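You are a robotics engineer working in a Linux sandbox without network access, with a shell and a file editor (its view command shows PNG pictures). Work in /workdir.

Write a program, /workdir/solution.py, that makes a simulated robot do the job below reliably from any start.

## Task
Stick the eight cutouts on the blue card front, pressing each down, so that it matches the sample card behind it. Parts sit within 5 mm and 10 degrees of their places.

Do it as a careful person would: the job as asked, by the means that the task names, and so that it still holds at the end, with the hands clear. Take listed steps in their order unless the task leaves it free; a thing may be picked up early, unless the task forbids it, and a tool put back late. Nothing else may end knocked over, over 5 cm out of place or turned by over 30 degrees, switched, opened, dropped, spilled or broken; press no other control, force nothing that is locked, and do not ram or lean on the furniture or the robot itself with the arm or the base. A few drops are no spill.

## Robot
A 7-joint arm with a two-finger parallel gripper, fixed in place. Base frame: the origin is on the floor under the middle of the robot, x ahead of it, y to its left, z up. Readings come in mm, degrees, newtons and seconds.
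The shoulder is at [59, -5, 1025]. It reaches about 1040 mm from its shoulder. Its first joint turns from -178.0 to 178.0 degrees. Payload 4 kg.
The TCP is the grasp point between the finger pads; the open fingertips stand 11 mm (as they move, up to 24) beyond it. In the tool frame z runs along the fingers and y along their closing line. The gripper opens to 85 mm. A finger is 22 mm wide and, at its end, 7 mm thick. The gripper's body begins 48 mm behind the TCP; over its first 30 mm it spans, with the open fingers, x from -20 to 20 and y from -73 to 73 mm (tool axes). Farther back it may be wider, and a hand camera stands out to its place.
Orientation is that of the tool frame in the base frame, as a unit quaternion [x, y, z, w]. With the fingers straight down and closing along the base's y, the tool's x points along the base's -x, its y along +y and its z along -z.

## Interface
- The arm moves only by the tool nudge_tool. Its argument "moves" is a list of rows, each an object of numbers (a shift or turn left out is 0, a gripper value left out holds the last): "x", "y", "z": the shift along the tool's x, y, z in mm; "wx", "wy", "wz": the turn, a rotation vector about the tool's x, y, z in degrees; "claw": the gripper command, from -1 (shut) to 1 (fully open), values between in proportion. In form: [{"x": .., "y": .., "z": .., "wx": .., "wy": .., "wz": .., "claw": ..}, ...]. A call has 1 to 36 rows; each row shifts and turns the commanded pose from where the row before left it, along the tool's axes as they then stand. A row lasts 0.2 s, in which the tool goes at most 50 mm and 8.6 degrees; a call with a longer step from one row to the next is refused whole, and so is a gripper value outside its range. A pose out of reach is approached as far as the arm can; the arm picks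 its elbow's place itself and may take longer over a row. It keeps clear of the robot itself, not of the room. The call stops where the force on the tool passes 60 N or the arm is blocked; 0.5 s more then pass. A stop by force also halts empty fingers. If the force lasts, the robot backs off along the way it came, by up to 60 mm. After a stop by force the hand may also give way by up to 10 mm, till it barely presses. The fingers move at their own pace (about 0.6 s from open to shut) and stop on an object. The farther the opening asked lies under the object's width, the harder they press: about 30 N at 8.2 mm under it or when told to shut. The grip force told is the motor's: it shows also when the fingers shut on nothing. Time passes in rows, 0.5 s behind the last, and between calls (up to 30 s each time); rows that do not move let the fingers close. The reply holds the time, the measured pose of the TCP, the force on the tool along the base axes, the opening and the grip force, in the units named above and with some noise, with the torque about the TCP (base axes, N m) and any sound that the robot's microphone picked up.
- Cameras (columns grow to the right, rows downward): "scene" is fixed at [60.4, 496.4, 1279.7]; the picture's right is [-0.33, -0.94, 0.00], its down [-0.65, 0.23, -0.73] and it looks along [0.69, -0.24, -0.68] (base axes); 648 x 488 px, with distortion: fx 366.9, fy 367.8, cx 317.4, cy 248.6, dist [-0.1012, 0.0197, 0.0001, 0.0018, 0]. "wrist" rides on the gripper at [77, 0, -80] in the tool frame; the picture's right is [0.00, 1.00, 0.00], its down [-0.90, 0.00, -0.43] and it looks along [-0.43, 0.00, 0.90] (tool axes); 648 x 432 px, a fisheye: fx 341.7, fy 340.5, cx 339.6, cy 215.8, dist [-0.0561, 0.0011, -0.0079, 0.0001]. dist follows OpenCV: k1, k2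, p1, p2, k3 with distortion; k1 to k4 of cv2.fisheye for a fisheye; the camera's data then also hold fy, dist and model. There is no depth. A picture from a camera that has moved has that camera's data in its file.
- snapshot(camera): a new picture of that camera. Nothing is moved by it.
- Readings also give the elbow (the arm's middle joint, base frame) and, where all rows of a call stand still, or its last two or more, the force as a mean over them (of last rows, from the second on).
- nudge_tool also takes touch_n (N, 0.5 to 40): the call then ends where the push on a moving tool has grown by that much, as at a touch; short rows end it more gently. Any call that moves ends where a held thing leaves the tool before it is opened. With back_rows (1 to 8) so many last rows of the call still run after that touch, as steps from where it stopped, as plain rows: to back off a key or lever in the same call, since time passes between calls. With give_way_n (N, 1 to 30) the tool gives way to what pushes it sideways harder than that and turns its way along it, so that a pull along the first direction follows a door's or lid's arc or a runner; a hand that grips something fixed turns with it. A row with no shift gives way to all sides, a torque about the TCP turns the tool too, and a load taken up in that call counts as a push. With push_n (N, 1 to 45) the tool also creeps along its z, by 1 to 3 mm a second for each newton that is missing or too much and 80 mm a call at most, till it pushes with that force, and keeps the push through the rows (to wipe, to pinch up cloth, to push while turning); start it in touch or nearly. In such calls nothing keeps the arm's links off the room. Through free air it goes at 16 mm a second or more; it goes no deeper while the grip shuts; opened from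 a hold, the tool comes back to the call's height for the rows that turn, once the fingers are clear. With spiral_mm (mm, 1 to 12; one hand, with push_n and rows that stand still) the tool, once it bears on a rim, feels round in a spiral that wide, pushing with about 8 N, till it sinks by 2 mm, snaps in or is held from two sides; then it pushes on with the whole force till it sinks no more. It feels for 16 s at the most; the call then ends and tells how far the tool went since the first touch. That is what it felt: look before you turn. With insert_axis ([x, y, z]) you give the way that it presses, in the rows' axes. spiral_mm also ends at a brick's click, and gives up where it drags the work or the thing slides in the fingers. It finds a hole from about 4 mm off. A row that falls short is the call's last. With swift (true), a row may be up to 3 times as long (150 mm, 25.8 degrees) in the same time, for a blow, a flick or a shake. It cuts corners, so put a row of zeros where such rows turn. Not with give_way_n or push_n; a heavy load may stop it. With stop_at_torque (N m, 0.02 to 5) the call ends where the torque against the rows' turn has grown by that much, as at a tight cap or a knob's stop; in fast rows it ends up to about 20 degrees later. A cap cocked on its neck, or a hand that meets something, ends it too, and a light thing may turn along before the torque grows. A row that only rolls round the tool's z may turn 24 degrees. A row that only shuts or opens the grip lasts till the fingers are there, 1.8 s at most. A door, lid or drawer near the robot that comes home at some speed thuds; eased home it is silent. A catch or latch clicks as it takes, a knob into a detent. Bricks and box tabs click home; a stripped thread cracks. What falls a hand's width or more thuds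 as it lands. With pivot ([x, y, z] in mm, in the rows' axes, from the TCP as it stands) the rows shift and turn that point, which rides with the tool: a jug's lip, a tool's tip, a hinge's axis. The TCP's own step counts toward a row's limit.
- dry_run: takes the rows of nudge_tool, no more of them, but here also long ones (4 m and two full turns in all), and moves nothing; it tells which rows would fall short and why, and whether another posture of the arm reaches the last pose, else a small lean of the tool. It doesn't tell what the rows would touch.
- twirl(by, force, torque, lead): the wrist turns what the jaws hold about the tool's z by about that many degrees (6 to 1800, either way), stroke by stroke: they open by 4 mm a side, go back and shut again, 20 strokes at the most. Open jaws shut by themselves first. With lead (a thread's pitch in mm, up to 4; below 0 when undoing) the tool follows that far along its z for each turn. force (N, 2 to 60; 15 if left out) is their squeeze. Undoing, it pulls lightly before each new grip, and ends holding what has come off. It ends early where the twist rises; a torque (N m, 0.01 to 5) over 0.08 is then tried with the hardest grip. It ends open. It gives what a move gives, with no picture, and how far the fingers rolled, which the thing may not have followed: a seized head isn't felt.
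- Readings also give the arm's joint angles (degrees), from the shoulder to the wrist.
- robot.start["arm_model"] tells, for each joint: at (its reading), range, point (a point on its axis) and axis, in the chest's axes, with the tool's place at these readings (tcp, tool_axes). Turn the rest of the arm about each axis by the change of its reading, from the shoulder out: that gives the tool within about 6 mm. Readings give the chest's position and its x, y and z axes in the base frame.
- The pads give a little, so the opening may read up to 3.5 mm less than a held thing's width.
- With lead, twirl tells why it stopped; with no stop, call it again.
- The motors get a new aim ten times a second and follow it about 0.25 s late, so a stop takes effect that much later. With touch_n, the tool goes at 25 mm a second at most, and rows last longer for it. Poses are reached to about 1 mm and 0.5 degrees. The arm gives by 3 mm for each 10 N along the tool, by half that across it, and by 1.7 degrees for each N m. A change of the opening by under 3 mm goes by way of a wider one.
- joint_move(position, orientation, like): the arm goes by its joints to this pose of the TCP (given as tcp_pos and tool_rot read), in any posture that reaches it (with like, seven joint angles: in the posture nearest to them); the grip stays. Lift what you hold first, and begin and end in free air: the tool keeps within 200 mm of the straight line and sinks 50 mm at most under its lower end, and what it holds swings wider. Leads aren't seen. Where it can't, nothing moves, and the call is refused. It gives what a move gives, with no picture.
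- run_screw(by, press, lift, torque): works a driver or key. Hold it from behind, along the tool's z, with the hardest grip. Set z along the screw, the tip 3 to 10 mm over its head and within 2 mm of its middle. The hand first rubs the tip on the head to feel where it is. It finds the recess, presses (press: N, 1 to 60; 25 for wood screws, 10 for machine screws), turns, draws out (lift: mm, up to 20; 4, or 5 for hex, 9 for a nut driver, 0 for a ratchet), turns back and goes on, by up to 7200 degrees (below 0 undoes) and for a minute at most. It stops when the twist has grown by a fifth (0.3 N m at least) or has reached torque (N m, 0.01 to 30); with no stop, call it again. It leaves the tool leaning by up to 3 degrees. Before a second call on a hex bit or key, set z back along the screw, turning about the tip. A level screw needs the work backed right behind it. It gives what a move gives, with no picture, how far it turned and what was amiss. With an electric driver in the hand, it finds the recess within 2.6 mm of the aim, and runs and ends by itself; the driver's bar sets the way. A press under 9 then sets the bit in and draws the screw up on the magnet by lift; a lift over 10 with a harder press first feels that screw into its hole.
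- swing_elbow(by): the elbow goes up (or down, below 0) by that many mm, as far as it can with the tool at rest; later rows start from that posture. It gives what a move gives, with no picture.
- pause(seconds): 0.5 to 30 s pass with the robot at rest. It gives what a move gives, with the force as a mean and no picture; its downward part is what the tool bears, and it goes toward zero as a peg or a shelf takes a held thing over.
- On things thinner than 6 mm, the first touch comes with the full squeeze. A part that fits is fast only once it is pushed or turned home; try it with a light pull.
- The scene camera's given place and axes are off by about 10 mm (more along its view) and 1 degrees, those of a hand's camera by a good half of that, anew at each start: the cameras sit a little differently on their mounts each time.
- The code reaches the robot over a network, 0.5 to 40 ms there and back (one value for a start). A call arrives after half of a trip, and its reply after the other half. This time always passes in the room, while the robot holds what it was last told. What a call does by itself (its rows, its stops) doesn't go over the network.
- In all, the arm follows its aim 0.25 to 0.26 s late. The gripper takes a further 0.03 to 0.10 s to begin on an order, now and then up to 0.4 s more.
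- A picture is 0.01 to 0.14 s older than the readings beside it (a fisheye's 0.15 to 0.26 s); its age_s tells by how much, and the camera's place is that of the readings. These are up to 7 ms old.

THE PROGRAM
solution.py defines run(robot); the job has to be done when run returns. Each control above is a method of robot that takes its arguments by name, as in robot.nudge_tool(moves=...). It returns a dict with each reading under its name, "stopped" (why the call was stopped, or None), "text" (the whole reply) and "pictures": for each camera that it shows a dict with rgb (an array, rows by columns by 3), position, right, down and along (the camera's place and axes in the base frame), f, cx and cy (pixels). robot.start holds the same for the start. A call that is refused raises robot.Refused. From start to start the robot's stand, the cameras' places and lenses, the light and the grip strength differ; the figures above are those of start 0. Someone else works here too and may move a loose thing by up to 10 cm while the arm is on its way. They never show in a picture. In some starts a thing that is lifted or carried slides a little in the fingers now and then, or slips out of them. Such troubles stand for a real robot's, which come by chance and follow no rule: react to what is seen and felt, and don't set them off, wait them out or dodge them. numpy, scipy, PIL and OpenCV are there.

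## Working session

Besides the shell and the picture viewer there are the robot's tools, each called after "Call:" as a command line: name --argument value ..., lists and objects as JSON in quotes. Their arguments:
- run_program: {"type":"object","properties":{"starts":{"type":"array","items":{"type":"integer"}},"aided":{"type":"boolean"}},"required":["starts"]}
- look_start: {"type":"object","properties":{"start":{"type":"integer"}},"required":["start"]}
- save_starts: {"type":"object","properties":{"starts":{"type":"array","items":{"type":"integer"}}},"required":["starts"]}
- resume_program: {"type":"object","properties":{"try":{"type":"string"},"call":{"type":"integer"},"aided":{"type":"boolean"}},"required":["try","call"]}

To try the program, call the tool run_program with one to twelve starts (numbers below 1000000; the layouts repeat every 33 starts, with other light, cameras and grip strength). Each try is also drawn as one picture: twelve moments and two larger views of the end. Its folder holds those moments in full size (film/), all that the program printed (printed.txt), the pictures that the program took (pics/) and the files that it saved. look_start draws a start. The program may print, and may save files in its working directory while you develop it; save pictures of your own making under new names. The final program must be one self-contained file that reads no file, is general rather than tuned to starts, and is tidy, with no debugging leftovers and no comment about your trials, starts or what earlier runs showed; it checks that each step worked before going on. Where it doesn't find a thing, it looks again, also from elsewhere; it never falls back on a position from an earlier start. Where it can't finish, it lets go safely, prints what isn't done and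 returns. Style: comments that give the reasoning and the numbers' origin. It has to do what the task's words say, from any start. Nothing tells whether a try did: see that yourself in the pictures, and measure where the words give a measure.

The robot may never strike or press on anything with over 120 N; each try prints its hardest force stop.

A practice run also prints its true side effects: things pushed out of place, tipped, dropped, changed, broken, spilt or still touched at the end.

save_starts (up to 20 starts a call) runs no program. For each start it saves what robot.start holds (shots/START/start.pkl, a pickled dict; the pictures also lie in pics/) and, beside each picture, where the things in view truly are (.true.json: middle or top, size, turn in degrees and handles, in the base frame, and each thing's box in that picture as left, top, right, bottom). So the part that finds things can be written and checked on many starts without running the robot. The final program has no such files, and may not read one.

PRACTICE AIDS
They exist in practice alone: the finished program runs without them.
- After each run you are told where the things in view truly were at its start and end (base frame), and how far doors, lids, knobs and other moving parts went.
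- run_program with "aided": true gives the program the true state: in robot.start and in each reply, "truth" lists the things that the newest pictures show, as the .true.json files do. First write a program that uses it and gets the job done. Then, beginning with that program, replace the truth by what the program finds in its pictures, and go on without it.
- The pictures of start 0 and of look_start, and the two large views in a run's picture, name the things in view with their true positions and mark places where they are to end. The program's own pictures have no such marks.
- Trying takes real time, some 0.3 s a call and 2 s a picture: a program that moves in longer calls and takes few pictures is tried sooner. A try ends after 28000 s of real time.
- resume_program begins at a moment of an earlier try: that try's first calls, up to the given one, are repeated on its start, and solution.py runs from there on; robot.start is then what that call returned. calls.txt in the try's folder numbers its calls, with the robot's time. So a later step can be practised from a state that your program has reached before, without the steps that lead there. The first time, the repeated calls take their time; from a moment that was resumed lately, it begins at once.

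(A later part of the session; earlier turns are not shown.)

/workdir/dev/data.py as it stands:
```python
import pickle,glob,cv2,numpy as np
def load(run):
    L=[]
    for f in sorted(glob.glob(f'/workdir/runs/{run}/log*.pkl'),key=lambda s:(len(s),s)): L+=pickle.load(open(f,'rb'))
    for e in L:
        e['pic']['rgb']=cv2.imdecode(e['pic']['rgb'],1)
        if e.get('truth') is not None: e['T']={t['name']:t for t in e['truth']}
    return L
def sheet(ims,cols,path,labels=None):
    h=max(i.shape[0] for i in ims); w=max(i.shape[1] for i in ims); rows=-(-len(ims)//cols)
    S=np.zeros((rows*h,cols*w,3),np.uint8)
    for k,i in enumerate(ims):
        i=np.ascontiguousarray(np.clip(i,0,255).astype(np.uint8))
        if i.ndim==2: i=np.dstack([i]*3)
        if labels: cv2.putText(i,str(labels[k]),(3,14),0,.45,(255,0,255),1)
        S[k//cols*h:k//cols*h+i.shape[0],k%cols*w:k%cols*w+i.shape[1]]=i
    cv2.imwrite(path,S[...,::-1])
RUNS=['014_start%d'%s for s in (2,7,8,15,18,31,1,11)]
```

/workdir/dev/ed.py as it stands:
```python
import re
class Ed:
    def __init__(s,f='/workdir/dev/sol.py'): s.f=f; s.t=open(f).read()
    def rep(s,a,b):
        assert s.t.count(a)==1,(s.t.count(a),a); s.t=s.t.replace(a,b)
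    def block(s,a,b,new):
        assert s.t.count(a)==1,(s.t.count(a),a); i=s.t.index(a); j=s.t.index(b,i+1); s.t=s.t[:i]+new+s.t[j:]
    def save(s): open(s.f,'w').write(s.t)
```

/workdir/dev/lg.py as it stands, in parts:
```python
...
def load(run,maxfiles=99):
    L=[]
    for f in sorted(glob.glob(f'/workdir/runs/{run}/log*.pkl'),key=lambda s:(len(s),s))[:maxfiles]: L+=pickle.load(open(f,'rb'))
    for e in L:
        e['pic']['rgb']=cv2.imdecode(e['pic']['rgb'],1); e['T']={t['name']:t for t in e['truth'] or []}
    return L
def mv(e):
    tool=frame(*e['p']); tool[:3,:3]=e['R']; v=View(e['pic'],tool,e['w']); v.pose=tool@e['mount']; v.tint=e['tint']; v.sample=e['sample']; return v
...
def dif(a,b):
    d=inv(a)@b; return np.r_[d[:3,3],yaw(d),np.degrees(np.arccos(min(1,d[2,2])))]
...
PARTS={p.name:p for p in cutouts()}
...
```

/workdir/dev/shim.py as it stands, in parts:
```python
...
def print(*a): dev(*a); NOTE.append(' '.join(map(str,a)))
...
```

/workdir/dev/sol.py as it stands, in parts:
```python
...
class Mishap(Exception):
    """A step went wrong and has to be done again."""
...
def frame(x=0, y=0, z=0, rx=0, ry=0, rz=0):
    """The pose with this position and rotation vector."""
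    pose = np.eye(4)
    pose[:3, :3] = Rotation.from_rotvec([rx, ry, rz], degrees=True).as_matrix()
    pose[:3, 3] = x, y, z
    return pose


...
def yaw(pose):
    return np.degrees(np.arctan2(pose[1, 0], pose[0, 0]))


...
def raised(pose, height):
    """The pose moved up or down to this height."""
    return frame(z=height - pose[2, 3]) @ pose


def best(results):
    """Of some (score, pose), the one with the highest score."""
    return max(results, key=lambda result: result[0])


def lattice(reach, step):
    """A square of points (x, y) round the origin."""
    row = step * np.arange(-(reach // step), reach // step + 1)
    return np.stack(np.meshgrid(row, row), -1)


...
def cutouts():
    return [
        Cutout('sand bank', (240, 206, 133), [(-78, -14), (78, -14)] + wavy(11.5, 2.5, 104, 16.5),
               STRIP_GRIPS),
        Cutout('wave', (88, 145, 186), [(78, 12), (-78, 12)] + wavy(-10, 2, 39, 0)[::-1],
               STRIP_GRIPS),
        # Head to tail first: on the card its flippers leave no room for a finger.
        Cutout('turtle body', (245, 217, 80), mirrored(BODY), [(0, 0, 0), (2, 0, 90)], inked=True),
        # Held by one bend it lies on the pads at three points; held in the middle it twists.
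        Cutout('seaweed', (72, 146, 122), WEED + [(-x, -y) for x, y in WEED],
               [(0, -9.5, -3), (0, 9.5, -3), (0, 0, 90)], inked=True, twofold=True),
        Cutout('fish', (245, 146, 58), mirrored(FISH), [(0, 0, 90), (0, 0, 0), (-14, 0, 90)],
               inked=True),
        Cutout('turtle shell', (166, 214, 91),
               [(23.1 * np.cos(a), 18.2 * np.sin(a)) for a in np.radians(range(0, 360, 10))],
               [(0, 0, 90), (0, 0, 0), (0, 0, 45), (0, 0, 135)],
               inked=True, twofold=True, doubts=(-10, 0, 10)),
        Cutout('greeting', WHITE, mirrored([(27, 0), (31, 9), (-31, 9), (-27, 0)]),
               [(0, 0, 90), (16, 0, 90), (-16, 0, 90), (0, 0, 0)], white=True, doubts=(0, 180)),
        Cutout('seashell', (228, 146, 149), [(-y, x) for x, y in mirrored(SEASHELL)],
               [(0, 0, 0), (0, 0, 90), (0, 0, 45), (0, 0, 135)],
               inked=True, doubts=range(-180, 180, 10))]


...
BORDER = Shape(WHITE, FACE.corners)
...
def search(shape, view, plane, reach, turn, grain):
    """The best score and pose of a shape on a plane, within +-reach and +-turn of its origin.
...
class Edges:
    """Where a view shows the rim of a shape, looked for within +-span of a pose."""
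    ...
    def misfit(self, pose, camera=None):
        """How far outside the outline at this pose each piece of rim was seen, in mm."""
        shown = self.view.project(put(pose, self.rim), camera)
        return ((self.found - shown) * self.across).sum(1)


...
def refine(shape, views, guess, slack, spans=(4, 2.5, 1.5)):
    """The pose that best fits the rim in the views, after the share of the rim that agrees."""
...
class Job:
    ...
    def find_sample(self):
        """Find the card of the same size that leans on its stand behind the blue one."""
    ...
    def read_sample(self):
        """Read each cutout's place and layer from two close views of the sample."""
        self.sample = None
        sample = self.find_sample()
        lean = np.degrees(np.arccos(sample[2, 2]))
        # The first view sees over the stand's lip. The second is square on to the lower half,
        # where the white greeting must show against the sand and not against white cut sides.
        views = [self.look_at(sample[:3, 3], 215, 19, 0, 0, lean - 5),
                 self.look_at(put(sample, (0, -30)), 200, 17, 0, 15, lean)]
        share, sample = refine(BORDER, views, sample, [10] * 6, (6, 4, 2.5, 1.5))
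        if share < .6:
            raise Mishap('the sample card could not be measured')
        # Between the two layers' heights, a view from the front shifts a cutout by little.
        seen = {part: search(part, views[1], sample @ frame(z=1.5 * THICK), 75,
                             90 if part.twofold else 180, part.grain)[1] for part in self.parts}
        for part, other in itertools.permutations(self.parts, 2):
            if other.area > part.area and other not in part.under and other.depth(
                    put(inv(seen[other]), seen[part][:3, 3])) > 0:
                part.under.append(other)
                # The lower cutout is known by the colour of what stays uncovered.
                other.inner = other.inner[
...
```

```bash
cd /workdir/dev; grep -h -B2 -A4 "measure greeting.*-3.5" ../runs/022*/dev.txt | cut -c1-170; cat > e9.py <<'E'
from lg import *
L=load('022_start52',1)
for i,e in enumerate(L[:22]): print(i,e['tag'][-25:],e['p'])
ims=[L[i]['pic']['rgb'] for i in (7,8,9,17,18,19)]
cv2.imwrite('v.png',np.vstack([np.hstack(ims[:3]),np.hstack(ims[3:])])[...,::-1])
E
python e9.py
```

```text
  held 17.9
  HELD greeting tilt before 0 after 0 [ -0.5  -1.8  -0.4 179.9]
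613s call 393 log 88 measure greeting err [  0.6   0.1  -3.5 179.7] tilt 3 true 34 at [-212.9  110.8    4.4  177.7]
  grip [ 0.  0. 90.] [-137.3    0.     0. ] gap 6 width 61.7
  held 62.0
  HELD greeting tilt before 34 after 40 [   0.7   -0.9    5.1 -178.7]
638s call 407 log 91 measure greeting err [  0.2  -0.5   0.1 179.5] tilt 0 true 0 at [-219.   117.2    4.   176.5]
0 n_code/prepare/find_card  [492.  363.3 985.5]
1 n_code/prepare/calibrate  [457.5 371.9 863.7]
2 n_code/prepare/calibrate  [412.9 380.8 852.3]
3 n_code/prepare/calibrate  [496.7 296.8 854.1]
4 n_code/prepare/calibrate  [446.3 302.2 861.8]
5 n_code/prepare/calibrate  [462.5 315.8 848.4]
6 n_code/prepare/calibrate  [510.5 405.4 959.5]
7 /read_sample/find_sample  [504.1 408.9 955.3]
8 code/prepare/read_sample  [530.2 403.3 901.3]
9 code/prepare/read_sample  [550.8 367.5 857.1]
10 n_code/prepare/find_card  [491.4 357.4 985. ]
11 n_code/prepare/calibrate  [458.  381.8 863.2]
12 n_code/prepare/calibrate  [409.5 385.3 853.9]
13 n_code/prepare/calibrate  [493.5 300.6 853.8]
14 n_code/prepare/calibrate  [445.  297.5 863. ]
15 n_code/prepare/calibrate  [464.  314.4 844.4]
16 n_code/prepare/calibrate  [509.4 400.4 959.8]
17 /read_sample/find_sample  [503.6 409.4 956.1]
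18 code/prepare/read_sample  [531.5 402.3 902.2]
19 code/prepare/read_sample  [551.7 368.6 855.8]
20 prepare/survey/wide_view  [647.6 221.3 916.4]
21 prepare/survey/wide_view  [339.7 532.8 915.7]
```

View /workdir/dev/v.png

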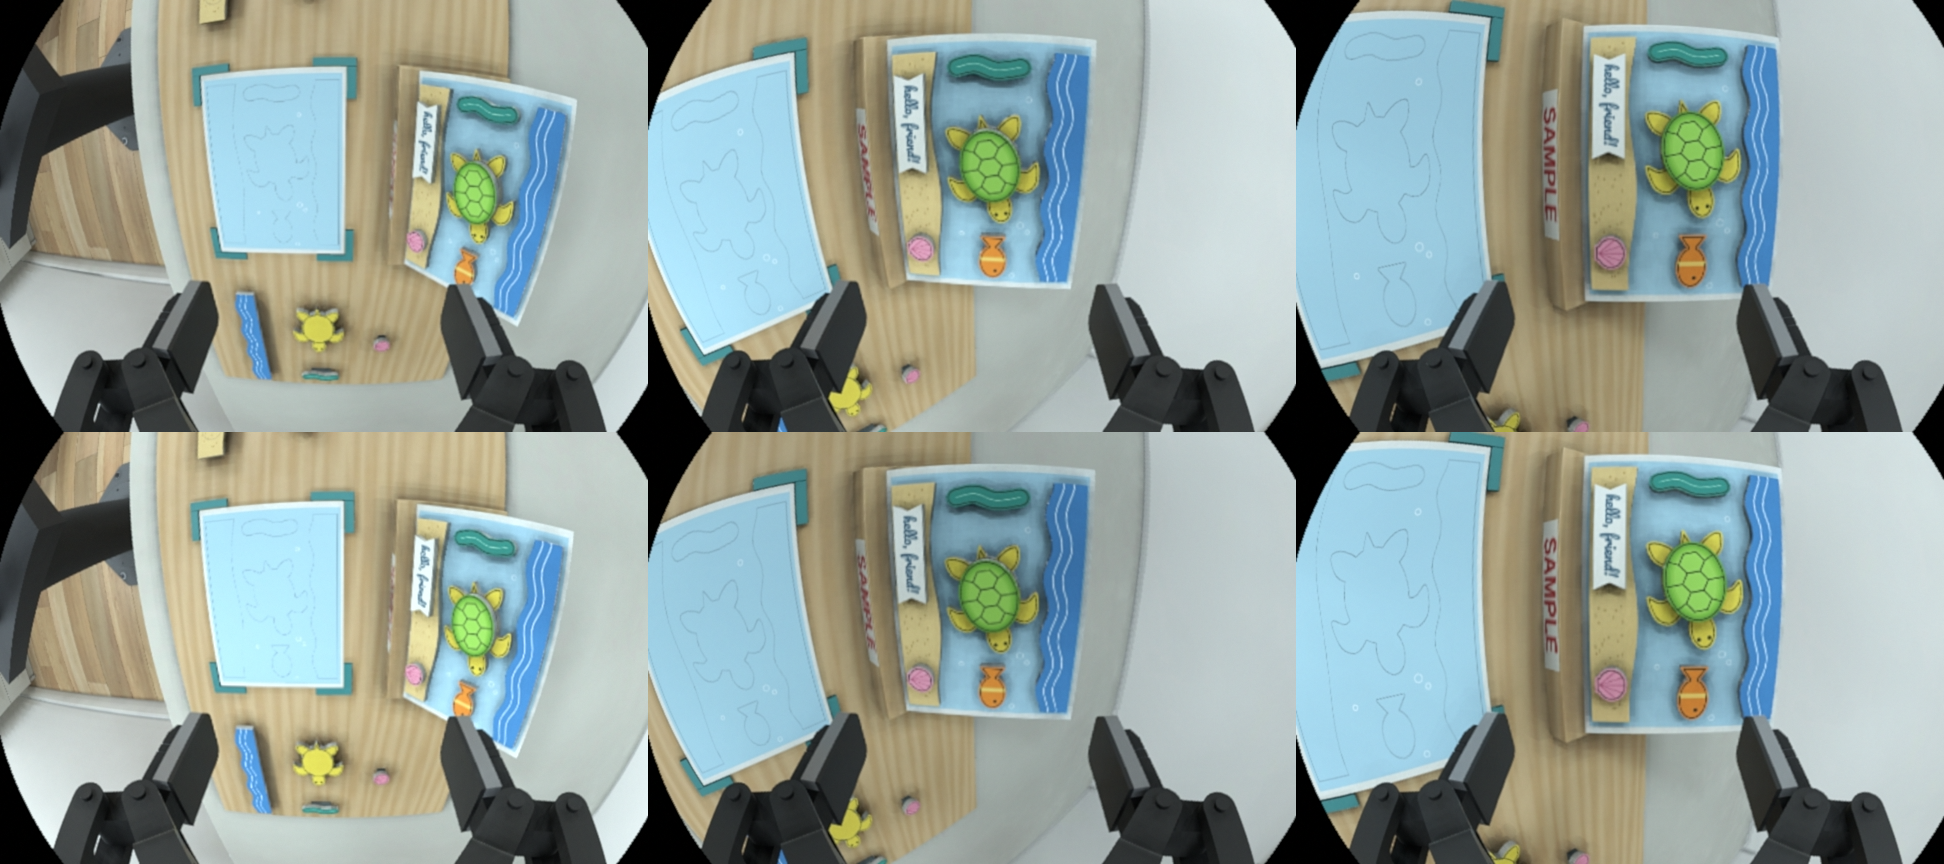

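```bash
cd /workdir/dev; cat > cache3.py <<'E'
from lg import *
import os
P=pickle.load(open('prep.pkl','rb')) if os.path.exists('prep.pkl') else {}
for run in sorted(os.listdir('/workdir/runs')):
    if run[:3]<'016' or run in P or not os.path.exists(f'/workdir/runs/{run}/log0.pkl'): continue
    L=pickle.load(open(f'/workdir/runs/{run}/log0.pkl','rb'))
    L=[e for e in L if 'prepare' in e['tag']]
    if L: P[run]=L
pickle.dump(P,open('prep.pkl','wb')); print(len(P))
E
python cache3.py; cat >> lg.py <<'E'
def preps():
    for run,L in pickle.load(open('/workdir/dev/prep.pkl','rb')).items():
        L=[dict(e,pic=dict(e['pic'],rgb=cv2.imdecode(e['pic']['rgb'],1)),T={t['name']:t for t in e['truth'] or []}) for e in L]
        yield run,L
E
cat > e10.py <<'E'
from lg import *
ims=[]
for run,L in preps():
    S=L[-1]['sample']; card=L[-1]['card']
    for i,e in enumerate(L):
        if 'find_sample' in e['tag'] and 'find_sample' not in L[i+1]['tag']:
            j=Job.__new__(Job); j.card=e['card']; j.look_at=lambda *a,**k:mv(e)
            try: s0=j.find_sample()
            except Mishap: print('lost'); continue
            sh0=refine(BORDER,[mv(e)],s0,[10]*6,(1.5,))[0]
            vs=[mv(L[i+1]),mv(L[i+2])]
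            sh,s=refine(BORDER,vs,s0,[10]*6,(6,4,2.5,1.5))
            f=lambda s:np.r_[(inv(card)@s)[:3,3],np.degrees(np.arccos(s[2,2]))]
            print(run,'%.2f'%sh0,f(s0),'%.2f'%sh,f(s))
            if run=='022_start52':
                for v in vs:
                    E=Edges(BORDER,v,s,1.5); im=v.rgb.astype(np.uint8).copy(); im=cv2.resize(im,None,fx=1.5,fy=1.5)
                    for q,m in zip(E.found,E.misfit(s)): cv2.circle(im,tuple(((q+.5)*1.5).astype(int)),1,(0,160,0) if abs(m)<.6 else (255,0,0),-1)
                    ims.append(im[:520,250:850])
cv2.imwrite('v.png',np.vstack([np.hstack(ims[:2]),np.hstack(ims[2:])])[...,::-1])
E
python e10.py
```

```text
30
016_start0 0.86 [ -0.19 160.97  66.85  49.74] 0.77 [ -0.54 161.27  66.23  49.82]
017_start1 0.85 [ -0.   160.92  67.01  49.8 ] 0.84 [  0.08 161.89  66.04  49.54]
017_start15 0.89 [  0.41 160.86  66.61  49.61] 0.82 [  0.14 161.71  65.95  49.41]
017_start18 0.95 [ -0.28 161.56  66.35  49.42] 0.89 [ -0.12 161.59  66.17  49.9 ]
017_start2 0.89 [ -0.07 160.6   66.62  49.66] 0.93 [ -0.   161.69  65.48  49.7 ]
017_start22 0.92 [ -0.28 161.15  66.55  49.72] 0.95 [ -0.38 161.5   66.11  49.68]
017_start31 0.91 [ -0.12 161.    66.73  49.85] 0.80 [ -0.13 161.25  66.46  49.78]
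017_start7 0.85 [ -0.34 161.46  66.74  49.8 ] 0.85 [ -0.19 162.03  65.9   49.59]
017_start8 0.92 [ -0.01 161.19  66.49  49.49] 0.74 [ -0.79 161.36  65.89  50.12]
018_start15 0.85 [ -0.19 160.84  66.45  49.56] 0.64 [ -0.33 160.53  65.99  50.32]
018_start18 0.91 [ -0.36 160.9   66.88  49.72] 0.86 [ -0.36 161.66  65.7   49.91]
018_start22 0.93 [ -0.37 161.17  66.44  49.6 ] 0.87 [  0.18 162.2   66.03  49.68]
018_start7 0.89 [ -0.08 160.91  66.18  49.61] 0.83 [ -0.2  161.61  65.67  49.58]
019_start1 0.88 [ -0.06 161.24  66.59  49.57] 0.83 [  0.21 161.79  65.85  49.46]
019_start2 0.89 [ -0.21 160.81  66.39  49.46] 0.88 [ -0.08 161.5   65.61  49.77]
019_start8 0.89 [  0.13 161.23  66.14  49.28] 0.71 [  0.42 161.79  66.02  49.56]
020_start40 0.84 [ -0.42 160.88  66.69  49.67] 0.81 [ -0.6  161.76  65.62  49.53]
020_start41 0.92 [ -0.29 161.37  66.07  49.14] 0.92 [ -0.36 161.81  65.32  49.38]
020_start42 0.91 [  0.02 161.39  66.51  49.35] 0.83 [ -0.25 161.6   65.99  50.08]
020_start43 0.81 [  0.05 160.75  66.4   49.43] 0.81 [  0.23 161.43  65.45  49.39]
020_start44 0.96 [ -0.08 161.37  66.73  49.55] 0.84 [ -0.17 161.36  65.75  50.11]
020_start45 0.74 [ -0.68 160.52  67.46  49.78] 0.80 [  0.19 161.43  65.73  49.17]
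020_start46 0.81 [ -0.03 160.94  66.29  49.48] 0.84 [ -0.22 161.96  65.85  49.72]
020_start47 0.90 [ -0.47 161.08  66.17  49.35] 0.81 [ -0.48 161.5   65.78  49.78]
020_start48 0.82 [ -0.28 161.06  66.24  49.53] 0.82 [  0.53 161.83  65.75  49.53]
020_start49 0.84 [ -0.35 160.68  66.9   49.69] 0.84 [ -0.15 161.08  65.86  49.42]
022_start1 0.87 [  0.04 161.08  66.55  49.54] 0.83 [  0.2  161.75  65.79  49.4 ]
022_start51 0.87 [ -0.15 161.4   66.41  49.36] 0.83 [ -0.22 161.32  66.    49.59]
022_start52 0.79 [ -0.13 160.34  67.33  50.22] 0.56 [ -0.15 164.47  67.53  48.8 ]
022_start52 0.78 [ -0.03 160.33  67.02  50.  ] 0.79 [  0.11 161.61  65.46  48.85]
022_start53 0.83 [ -0.18 160.98  66.72  49.59] 0.80 [ -0.15 161.9   65.71  49.46]
```

View /workdir/dev/v.png

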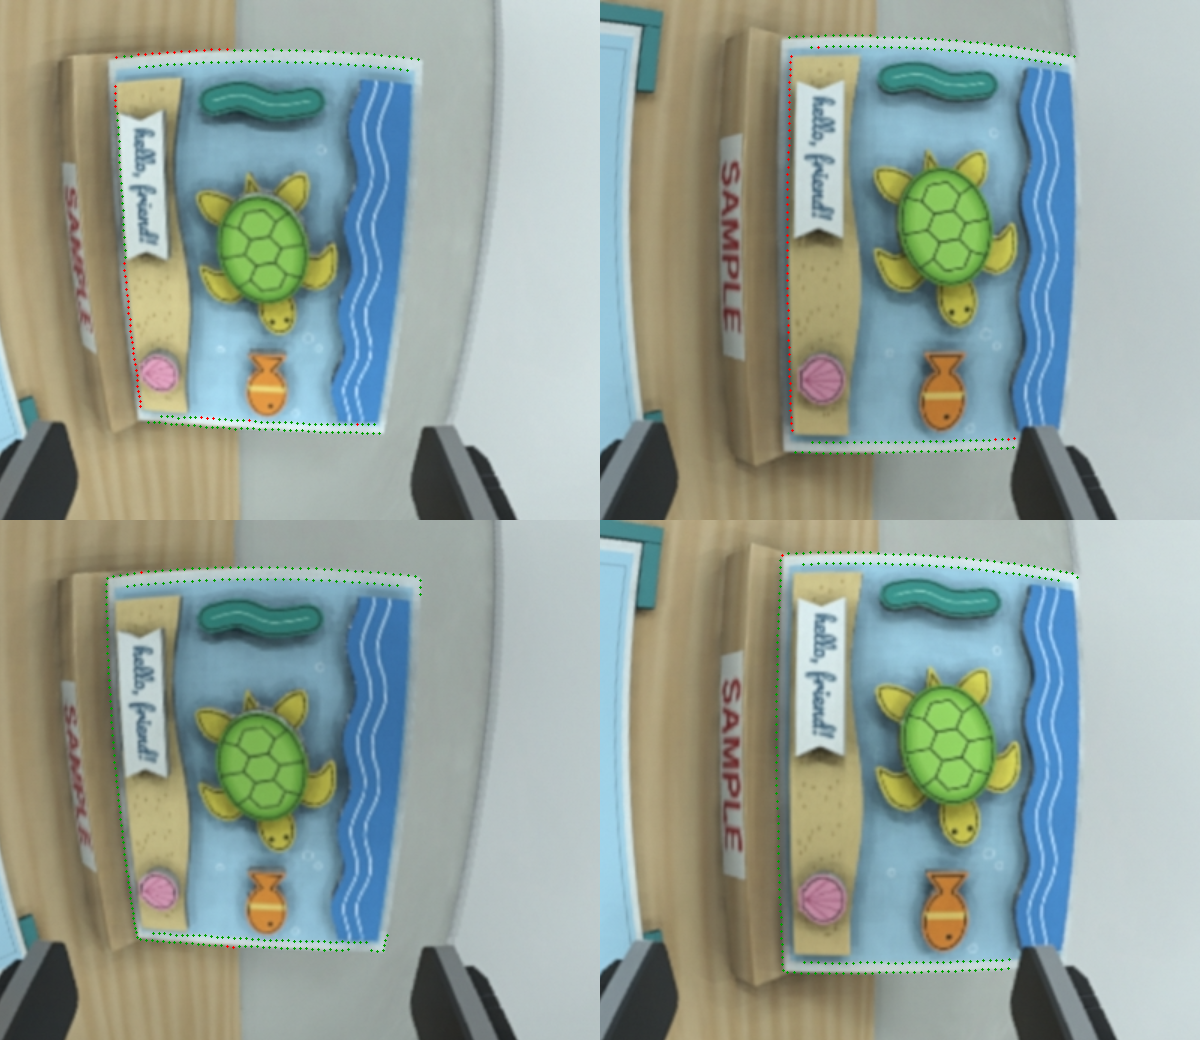

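```bash
cd /workdir/dev; python - <<'E'
from ed import *
e=Ed()
e.rep("""        share, sample = refine(BORDER, views, sample, [10] * 6, (6, 4, 2.5, 1.5))
        if share < .6:
            raise Mishap('the sample card could not be measured')
""","""        # A wide search could take the edge of a strip for the card's, so try narrow ones.
        share, sample = best(refine(BORDER, views, sample @ frame(x, y), [10] * 6, (2.5, 2, 1.5))
                             for x, y in lattice(3, 3).reshape(-1, 2))
        if share < .6:
            raise Mishap('the sample card could not be measured')
        # Card and cutouts are compared in one view, so the play in the joints drops out.
        _, sample = refine(BORDER, views[1:], sample, (2, 2, 2, .1, .1, .5), (1.5, 1.5))
""")
e.save()
E
cat > e11.py <<'E'
from lg import *
T={'sand bank':(0,-44,0),'wave':(0,46,0),'turtle body':(-3.5,2.6,12),'seaweed':(-68,.4,0),'fish':(59.4,3.7,0),'turtle shell':(-8.2,1.8,12),'greeting':(-34.2,-46.2,0),'seashell':(52,-45.5,0)}
R={n:[] for n in T}; SH=[]; PS=[]
_r=sol.refine
for run,L in preps():
    for i,e in enumerate(L):
        if 'find_sample' in e['tag'] and 'find_sample' not in L[i+1]['tag']:
            j=Job.__new__(Job); j.card=e['card']; j.parts=cutouts(); es=L[i:i+3]; j.look_at=lambda *a,**k:mv(es.pop(0))
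            log=[]
            def ref(shape,views,*a,**k):
                r=_r(shape,views,*a,**k); log.append((shape,len(views),r[0])); return r
            sol.refine=ref
            j.read_sample()
            SH.append(max(s for sh,n,s in log if n==2)); PS.append([s for sh,n,s in log if sh is not BORDER])
            for p in j.parts:
                d=np.r_[p.place[:2,3],yaw(p.place)]-T[p.name]; d[2]=(d[2]+90)%180-90; R[p.name].append(d)
            assert [len(p.under) for p in j.parts]==[0]*5+[1]*3
print(np.sort(SH)); print(np.min(PS,0),np.mean(PS,0))
for n,r in R.items(): r=np.array(r); print('%-12s'%n,r.mean(0),r.std(0),abs(r).max(0))
E
python e11.py
```

```text
Traceback (most recent call last):
  File "/workdir/dev/e11.py", line 13, in <module>
    j.read_sample()
    ~~~~~~~~~~~~~^^
  File "/workdir/dev/sol.py", line 792, in read_sample
    raise Mishap(f'the {part.name} was not found on the sample')
sol.Mishap: the sand bank was not found on the sample
```

```bash
cd /workdir/dev; sed -i 's/^            j.read_sample()/            try: j.read_sample()\n            except Mishap as m: print(run,m,log[-3:]); continue/' e11.py; python e11.py
```

```text
017_start8 the sand bank was not found on the sample [(<sol.Shape object at 0x7f8f0875fc50>, 2, np.float64(0.6204379562043796)), (<sol.Shape object at 0x7f8f0875fc50>, 1, np.float64(0.8065693430656934)), (<sol.Cutout object at 0x7f8f07ff7d50>, 1, np.float64(0.225))]
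[0.64 0.72 0.74 0.78 0.79 0.8  0.8  0.8  0.81 0.81 0.81 0.82 0.82 0.83 0.83 0.83 0.83 0.83 0.84 0.84 0.84 0.84 0.85 0.86 0.88 0.88 0.89 0.93 0.93 0.95]
[0.99 0.99 0.8  0.79 0.92 0.92 0.51 0.94] [1.   1.   0.85 0.91 0.97 0.98 0.89 0.98]
sand bank    [-0.03  0.07 -0.03] [0.08 0.15 0.05] [0.32 0.4  0.14]
wave         [-0.09  0.19  0.06] [0.13 0.19 0.15] [0.44 0.71 0.69]
turtle body  [-0.06  0.3   0.03] [0.24 0.2  0.09] [1.05 0.67 0.31]
seaweed      [-0.07 -0.05 -0.11] [0.13 0.2  0.14] [0.48 0.49 0.44]
fish         [ 0.15  0.22 -0.13] [0.18 0.21 0.19] [0.52 1.03 0.61]
turtle shell [0.11 0.08 0.18] [0.26 0.14 0.27] [0.99 0.44 1.05]
greeting     [ 0.01 -0.1  -0.24] [0.2  0.41 0.32] [0.78 1.01 1.02]
seashell     [0.   0.11 0.71] [0.18 0.19 2.32] [0.51 0.81 4.08]
```

```bash
cd /workdir/dev; cat > e12.py <<'E'
from lg import *
ims=[]
for run,L in preps():
    if run not in ('017_start8','018_start15'): continue
    for i,e in enumerate(L):
        if 'find_sample' in e['tag'] and 'find_sample' not in L[i+1]['tag']:
            card=e['card']; j=Job.__new__(Job); j.card=card; j.look_at=lambda *a,**k:mv(e); s0=j.find_sample()
            vs=[mv(L[i+1]),mv(L[i+2])]
            f=lambda s:np.r_[(inv(card)@s)[:3,3],np.degrees(np.arccos(s[2,2]))]
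            rs=[refine(BORDER, vs, s0 @ frame(x, y), [10] * 6, (2.5, 2, 1.5)) for x, y in lattice(3, 3).reshape(-1, 2)]
            for sh,s in rs: print(run,round(sh,2),f(s))
            for v in vs:
                sh,s1=refine(BORDER,[v],s0,(2,2,2,.1,.1,.5),(2.5,2,1.5)); print('  single',round(sh,2),dif(s0,s1))
            s=best(rs)[1]
            for v in vs:
                E=Edges(BORDER,v,s,1.5); im=v.rgb.astype(np.uint8).copy(); im=cv2.resize(im,None,fx=1.5,fy=1.5)
                for q,m in zip(E.found,E.misfit(s)): cv2.circle(im,tuple(((q+.5)*1.5).astype(int)),1,(0,160,0) if abs(m)<.6 else (255,0,0),-1)
                ims.append(im[:520,250:850])
cv2.imwrite('v.png',np.vstack([np.hstack(ims[:2]),np.hstack(ims[2:])])[...,::-1])
E
python e12.py
```

```text
017_start8 0.74 [ -0.82 161.35  65.89  50.09]
017_start8 0.73 [ -0.79 161.35  65.93  50.03]
017_start8 0.72 [ -0.72 161.38  65.97  49.87]
017_start8 0.74 [ -0.82 161.37  65.89  50.09]
017_start8 0.73 [ -0.79 161.36  65.93  50.05]
017_start8 0.72 [ -0.72 161.39  65.96  49.91]
017_start8 0.58 [ -1.36 162.92  65.15  50.04]
017_start8 0.59 [ -1.23 162.9   65.18  49.98]
017_start8 0.62 [ -1.08 162.77  65.45  49.4 ]
  single 0.74 [-1.07 -0.26 -0.19 -0.01  0.03]
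  single 0.82 [ 0.3  -0.07 -0.9  -0.07  0.01]
018_start15 0.64 [ -0.33 160.56  65.86  50.45]
018_start15 0.64 [ -0.3  160.46  66.1   50.19]
018_start15 0.54 [ -0.69 161.89  64.5   49.84]
018_start15 0.64 [ -0.34 160.55  65.89  50.45]
018_start15 0.64 [ -0.31 160.47  66.07  50.23]
018_start15 0.64 [ -0.41 160.71  65.95  50.13]
018_start15 0.57 [ -0.26 163.32  69.43  50.09]
018_start15 0.56 [ -0.24 163.2   69.62  49.91]
018_start15 0.57 [ -0.29 163.35  69.59  49.43]
  single 0.81 [-0.13  0.07 -0.56 -0.22  0.03]
  single 0.81 [-1.14 -0.71 -0.95 -0.1   0.01]
```

View /workdir/dev/v.png

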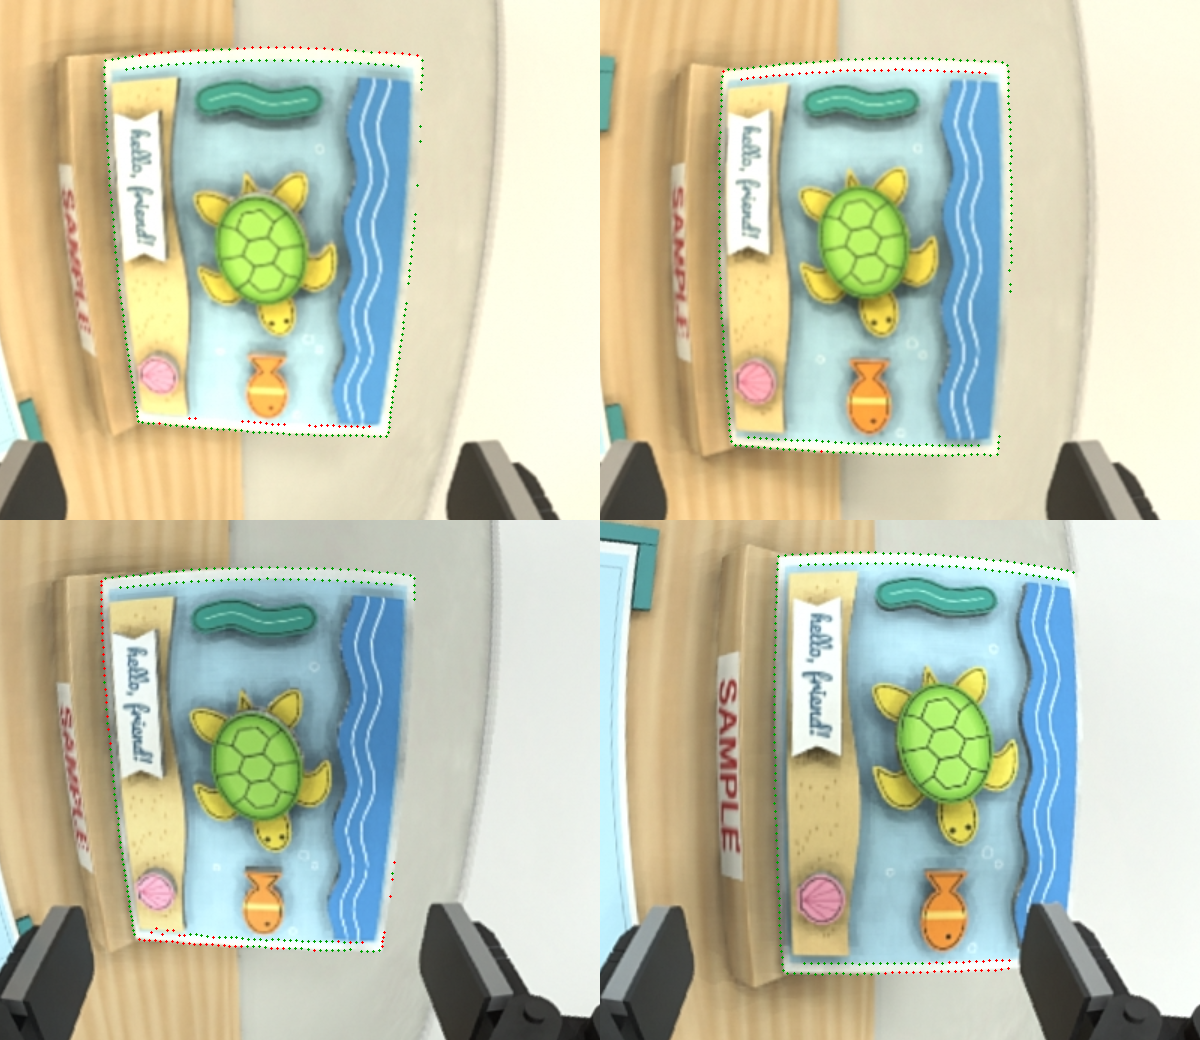

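```bash
cd /workdir/dev; cat > e13.py <<'E'
from lg import *
T={'sand bank':(0,-44,0),'wave':(0,46,0),'turtle body':(-3.5,2.6,12),'seaweed':(-68,.4,0),'fish':(59.4,3.7,0),'turtle shell':(-8.2,1.8,12),'greeting':(-34.2,-46.2,0),'seashell':(52,-45.5,0)}
ims=[]
for run,L in preps():
    for i,e in enumerate(L):
        if 'find_sample' in e['tag'] and 'find_sample' not in L[i+1]['tag']:
            card=e['card']; j=Job.__new__(Job); j.card=card; j.look_at=lambda *a,**k:mv(e); s0=j.find_sample(); v=mv(L[i+2])
            sh,s=refine(BORDER,[v],s0@frame(0,-1),(3,3,3,.2,.2,1),(2.5,2,1.5)); o=[]
            for n in ('sand bank','greeting','wave'):
                p=PARTS[n]; sc,q=search(p,v,s@frame(z=9),75,180,p.grain); d=dif(s@frame(*T[n][:2]),q)
                sc2,q2=search(p,v,s@frame(*T[n][:2],9,rz=180),4,5,p.grain)
                sh2,q3=refine(p,[v],s@raised(inv(s)@q,6 if n!='greeting' else 12),(5,5,.01,.01,.01,10)); d3=dif(s@frame(*T[n][:2]),q3)
                o.append('%.2f/%.2f %s %.2f %s'%(sc,sc2,d[[0,1,3]].round(),sh2,d3[:2].round(1)))
            print(run,'%.2f'%sh,' | '.join(o))
E
python e13.py
```

```text
016_start0 0.81 0.73/0.71 [ 2.  1. -0.] 0.99 [-0.1  0.2] | 0.86/0.86 [  -0.   -1. -180.] 0.58 [-0.2 -0.6] | 0.86/0.82 [ 0. -1. -0.] 1.00 [-0.1  0.3]
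017_start1 0.83 0.73/0.70 [ 2.  1. -0.] 1.00 [-0.1  0.1] | 0.85/0.85 [  -0.   -0. -180.] 0.62 [-0.3  0.1] | 0.87/0.82 [-0. -1. -0.] 1.00 [-0.2  0.1]
017_start15 0.83 0.71/0.69 [2. 1. 0.] 0.98 [-0.1  0.3] | 0.80/0.80 [  -0.   -1. -180.] 0.56 [-0.2 -0.6] | 0.86/0.81 [-0.  1.  0.] 1.00 [-0.2  0.4]
017_start18 0.92 0.74/0.71 [2. 1. 0.] 0.99 [-0.1 -0.1] | 0.87/0.87 [  -0.   -1. -180.] 0.55 [-0.2 -1.2] | 0.87/0.82 [-0. -1.  0.] 1.00 [-0.2  0. ]
017_start2 0.91 0.73/0.70 [-11. -28.  -0.] 0.20 [-12.3 -27.4] | 0.87/0.87 [  -0.   -1. -180.] 0.55 [-0.3 -0.8] | 0.86/0.81 [-0. -1. -0.] 1.00 [-0.2 -0. ]
017_start22 0.95 0.73/0.69 [ 2.  1. -0.] 1.00 [-0.1 -0.1] | 0.85/0.85 [  -0.   -1. -180.] 0.67 [-0.3 -0.6] | 0.86/0.80 [ 0. -1. -0.] 1.00 [-0.2 -0. ]
017_start31 0.82 0.73/0.70 [0. 1. 0.] 0.99 [-0.1  0.2] | 0.87/0.87 [-0. -1.  0.] 0.61 [-0.2 -0.8] | 0.87/0.82 [ 0. -1.  0.] 1.00 [-0.1  0.3]
017_start7 0.84 0.72/0.70 [ 2.  1. -0.] 1.00 [-0.1  0.1] | 0.86/0.87 [  -0.   -0. -180.] 0.62 [-0.3 -0. ] | 0.87/0.82 [-0. -1. -0.] 1.00 [-0.2  0.2]
017_start8 0.82 0.72/0.70 [ 13. -28.  -0.] 0.21 [ 13.3 -27.5] | 0.82/0.82 [  -0.   -1. -180.] 0.68 [-0.3 -0.7] | 0.87/0.82 [ 0. -1. -0.] 1.00 [-0.4  0. ]
018_start15 0.81 0.73/0.69 [-0.  1. -0.] 1.00 [-0.2  0.2] | 0.80/0.79 [  -0.   -0. -180.] 1.00 [-0.2  0.3] | 0.72/0.68 [-0. -3. -0.] 0.99 [-0.2  0.3]
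018_start18 0.83 0.74/0.72 [2. 1. 0.] 1.00 [-0.  -0.1] | 0.87/0.87 [  -0.   -0. -180.] 1.00 [-0.3  0. ] | 0.78/0.73 [-0. -3.  0.] 0.99 [-0.3  0. ]
018_start22 0.80 0.74/0.72 [2. 1. 0.] 1.00 [-0.1 -0.1] | 0.86/0.86 [-2. -0.  0.] 1.00 [-0.4 -0. ] | 0.84/0.79 [-0. -1.  0.] 0.99 [-0.3  0.1]
018_start7 0.80 0.74/0.71 [2. 1. 0.] 1.00 [-0.1 -0. ] | 0.87/0.87 [  -0.   -0. -180.] 1.00 [-0.2  0. ] | 0.87/0.81 [-0. -1.  0.] 0.99 [-0.1  0.1]
019_start1 0.80 0.74/0.71 [ 2.  1. -0.] 1.00 [-0.2  0.1] | 0.86/0.86 [-2. -0. -0.] 1.00 [-0.3  0.1] | 0.85/0.80 [ 0. -1. -0.] 0.99 [-0.2  0.1]
019_start2 0.81 0.74/0.72 [ 2.  1. -0.] 0.99 [-0.2 -0.1] | 0.88/0.87 [  -0.   -0. -180.] 0.99 [-0.2 -0.1] | 0.85/0.79 [ 0. -1. -0.] 0.99 [-0.3  0. ]
019_start8 0.63 0.74/0.72 [-0.  1. -0.] 1.00 [-0.1 -0.1] | 0.84/0.84 [  -0.   -0. -180.] 1.00 [-0.3 -0.2] | 0.86/0.81 [-0. -1. -0.] 0.99 [-0.4  0.1]
020_start40 0.80 0.74/0.72 [2. 1. 0.] 1.00 [-0.2  0.1] | 0.87/0.87 [-2. -0.  0.] 1.00 [-0.3  0.2] | 0.83/0.78 [-0. -1.  0.] 0.99 [-0.3  0.2]
020_start41 0.93 0.75/0.72 [2. 1. 0.] 1.00 [-0.1 -0.2] | 0.86/0.86 [  -0.   -0. -180.] 1.00 [-0.3 -0.1] | 0.81/0.76 [-0. -1.  0.] 0.99 [-0.5  0.4]
020_start42 0.81 0.76/0.74 [-0.  1.  0.] 1.00 [-0.2 -0.1] | 0.85/0.85 [  -0.   -0. -180.] 0.99 [-0.2 -0.1] | 0.76/0.71 [-2. -1.  0.] 0.99 [-0.3 -0. ]
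020_start43 0.80 0.74/0.71 [ 2.  1. -0.] 0.99 [-0.   0.2] | 0.87/0.87 [-2. -0. -0.] 1.00 [-0.2  0.2] | 0.74/0.71 [-0. -1. -0.] 0.99 [-0.3  0.3]
020_start44 0.80 0.74/0.72 [-0.  1.  0.] 0.99 [-0.1 -0.1] | 0.87/0.87 [  -0.   -0. -180.] 0.99 [-0.2 -0.1] | 0.87/0.80 [-0. -1.  0.] 0.99 [-0.1 -0.1]
020_start45 0.81 0.73/0.70 [ 2.  1. -0.] 1.00 [-0.   0.4] | 0.85/0.85 [  -0.   -0. -180.] 1.00 [-0.3  0.6] | 0.85/0.80 [ 0. -1. -0.] 0.99 [-0.2  0.4]
020_start46 0.82 0.74/0.71 [ 0.  1. -0.] 0.99 [-0.1 -0.1] | 0.88/0.87 [  -0.   -0. -180.] 1.00 [-0.3 -0.1] | 0.80/0.74 [ 0. -1. -0.] 0.99 [-0.2  0. ]
020_start47 0.80 0.74/0.72 [ 2.  1. -0.] 0.99 [-0.  -0.1] | 0.87/0.87 [  -0.   -0. -180.] 1.00 [-0.1 -0. ] | 0.81/0.76 [-2. -1. -0.] 0.99 [-0.2 -0. ]
020_start48 0.81 0.74/0.71 [ 2.  1. -0.] 1.00 [-0.2  0.1] | 0.87/0.87 [  -0.   -0. -180.] 1.00 [-0.2  0.2] | 0.79/0.73 [ 0. -1. -0.] 0.99 [-0.3  0.2]
020_start49 0.82 0.74/0.71 [ 2.  1. -0.] 1.00 [-0.2  0.3] | 0.85/0.85 [  -0.   -0. -180.] 0.99 [-0.2  0.3] | 0.75/0.71 [-0. -1. -0.] 1.00 [-0.3  0.4]
022_start1 0.80 0.74/0.72 [ 2.  1. -0.] 1.00 [-0.1  0. ] | 0.86/0.85 [  -0.   -0. -180.] 0.99 [-0.2 -0. ] | 0.85/0.80 [-0. -1. -0.] 0.99 [-0.2  0.2]
022_start51 0.82 0.76/0.73 [ 2.  1. -0.] 0.99 [ 0.  -0.1] | 0.86/0.85 [  -0.   -0. -180.] 1.00 [ 0. -0.] | 0.72/0.68 [ 0. -1. -0.] 0.99 [-0.2  0.1]
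022_start52 0.74 0.73/0.71 [2. 1. 0.] 1.00 [-0.   0.6] | 0.86/0.86 [  -0.    1. -180.] 1.00 [-0.2  0.8] | 0.80/0.75 [-0. -1.  0.] 0.99 [-0.1  0.6]
022_start52 0.74 0.74/0.71 [ 2.  1. -0.] 1.00 [-0.1  0.6] | 0.86/0.86 [  -0.    1. -180.] 1.00 [-0.1  0.7] | 0.81/0.76 [-0. -1. -0.] 0.99 [-0.1  0.6]
022_start53 0.80 0.74/0.71 [0. 1. 0.] 1.00 [-0.   0.2] | 0.87/0.87 [  -0.   -0. -180.] 0.99 [-0.2  0.3] | 0.80/0.75 [ 0. -1.  0.] 0.99 [-0.2  0.2]
```

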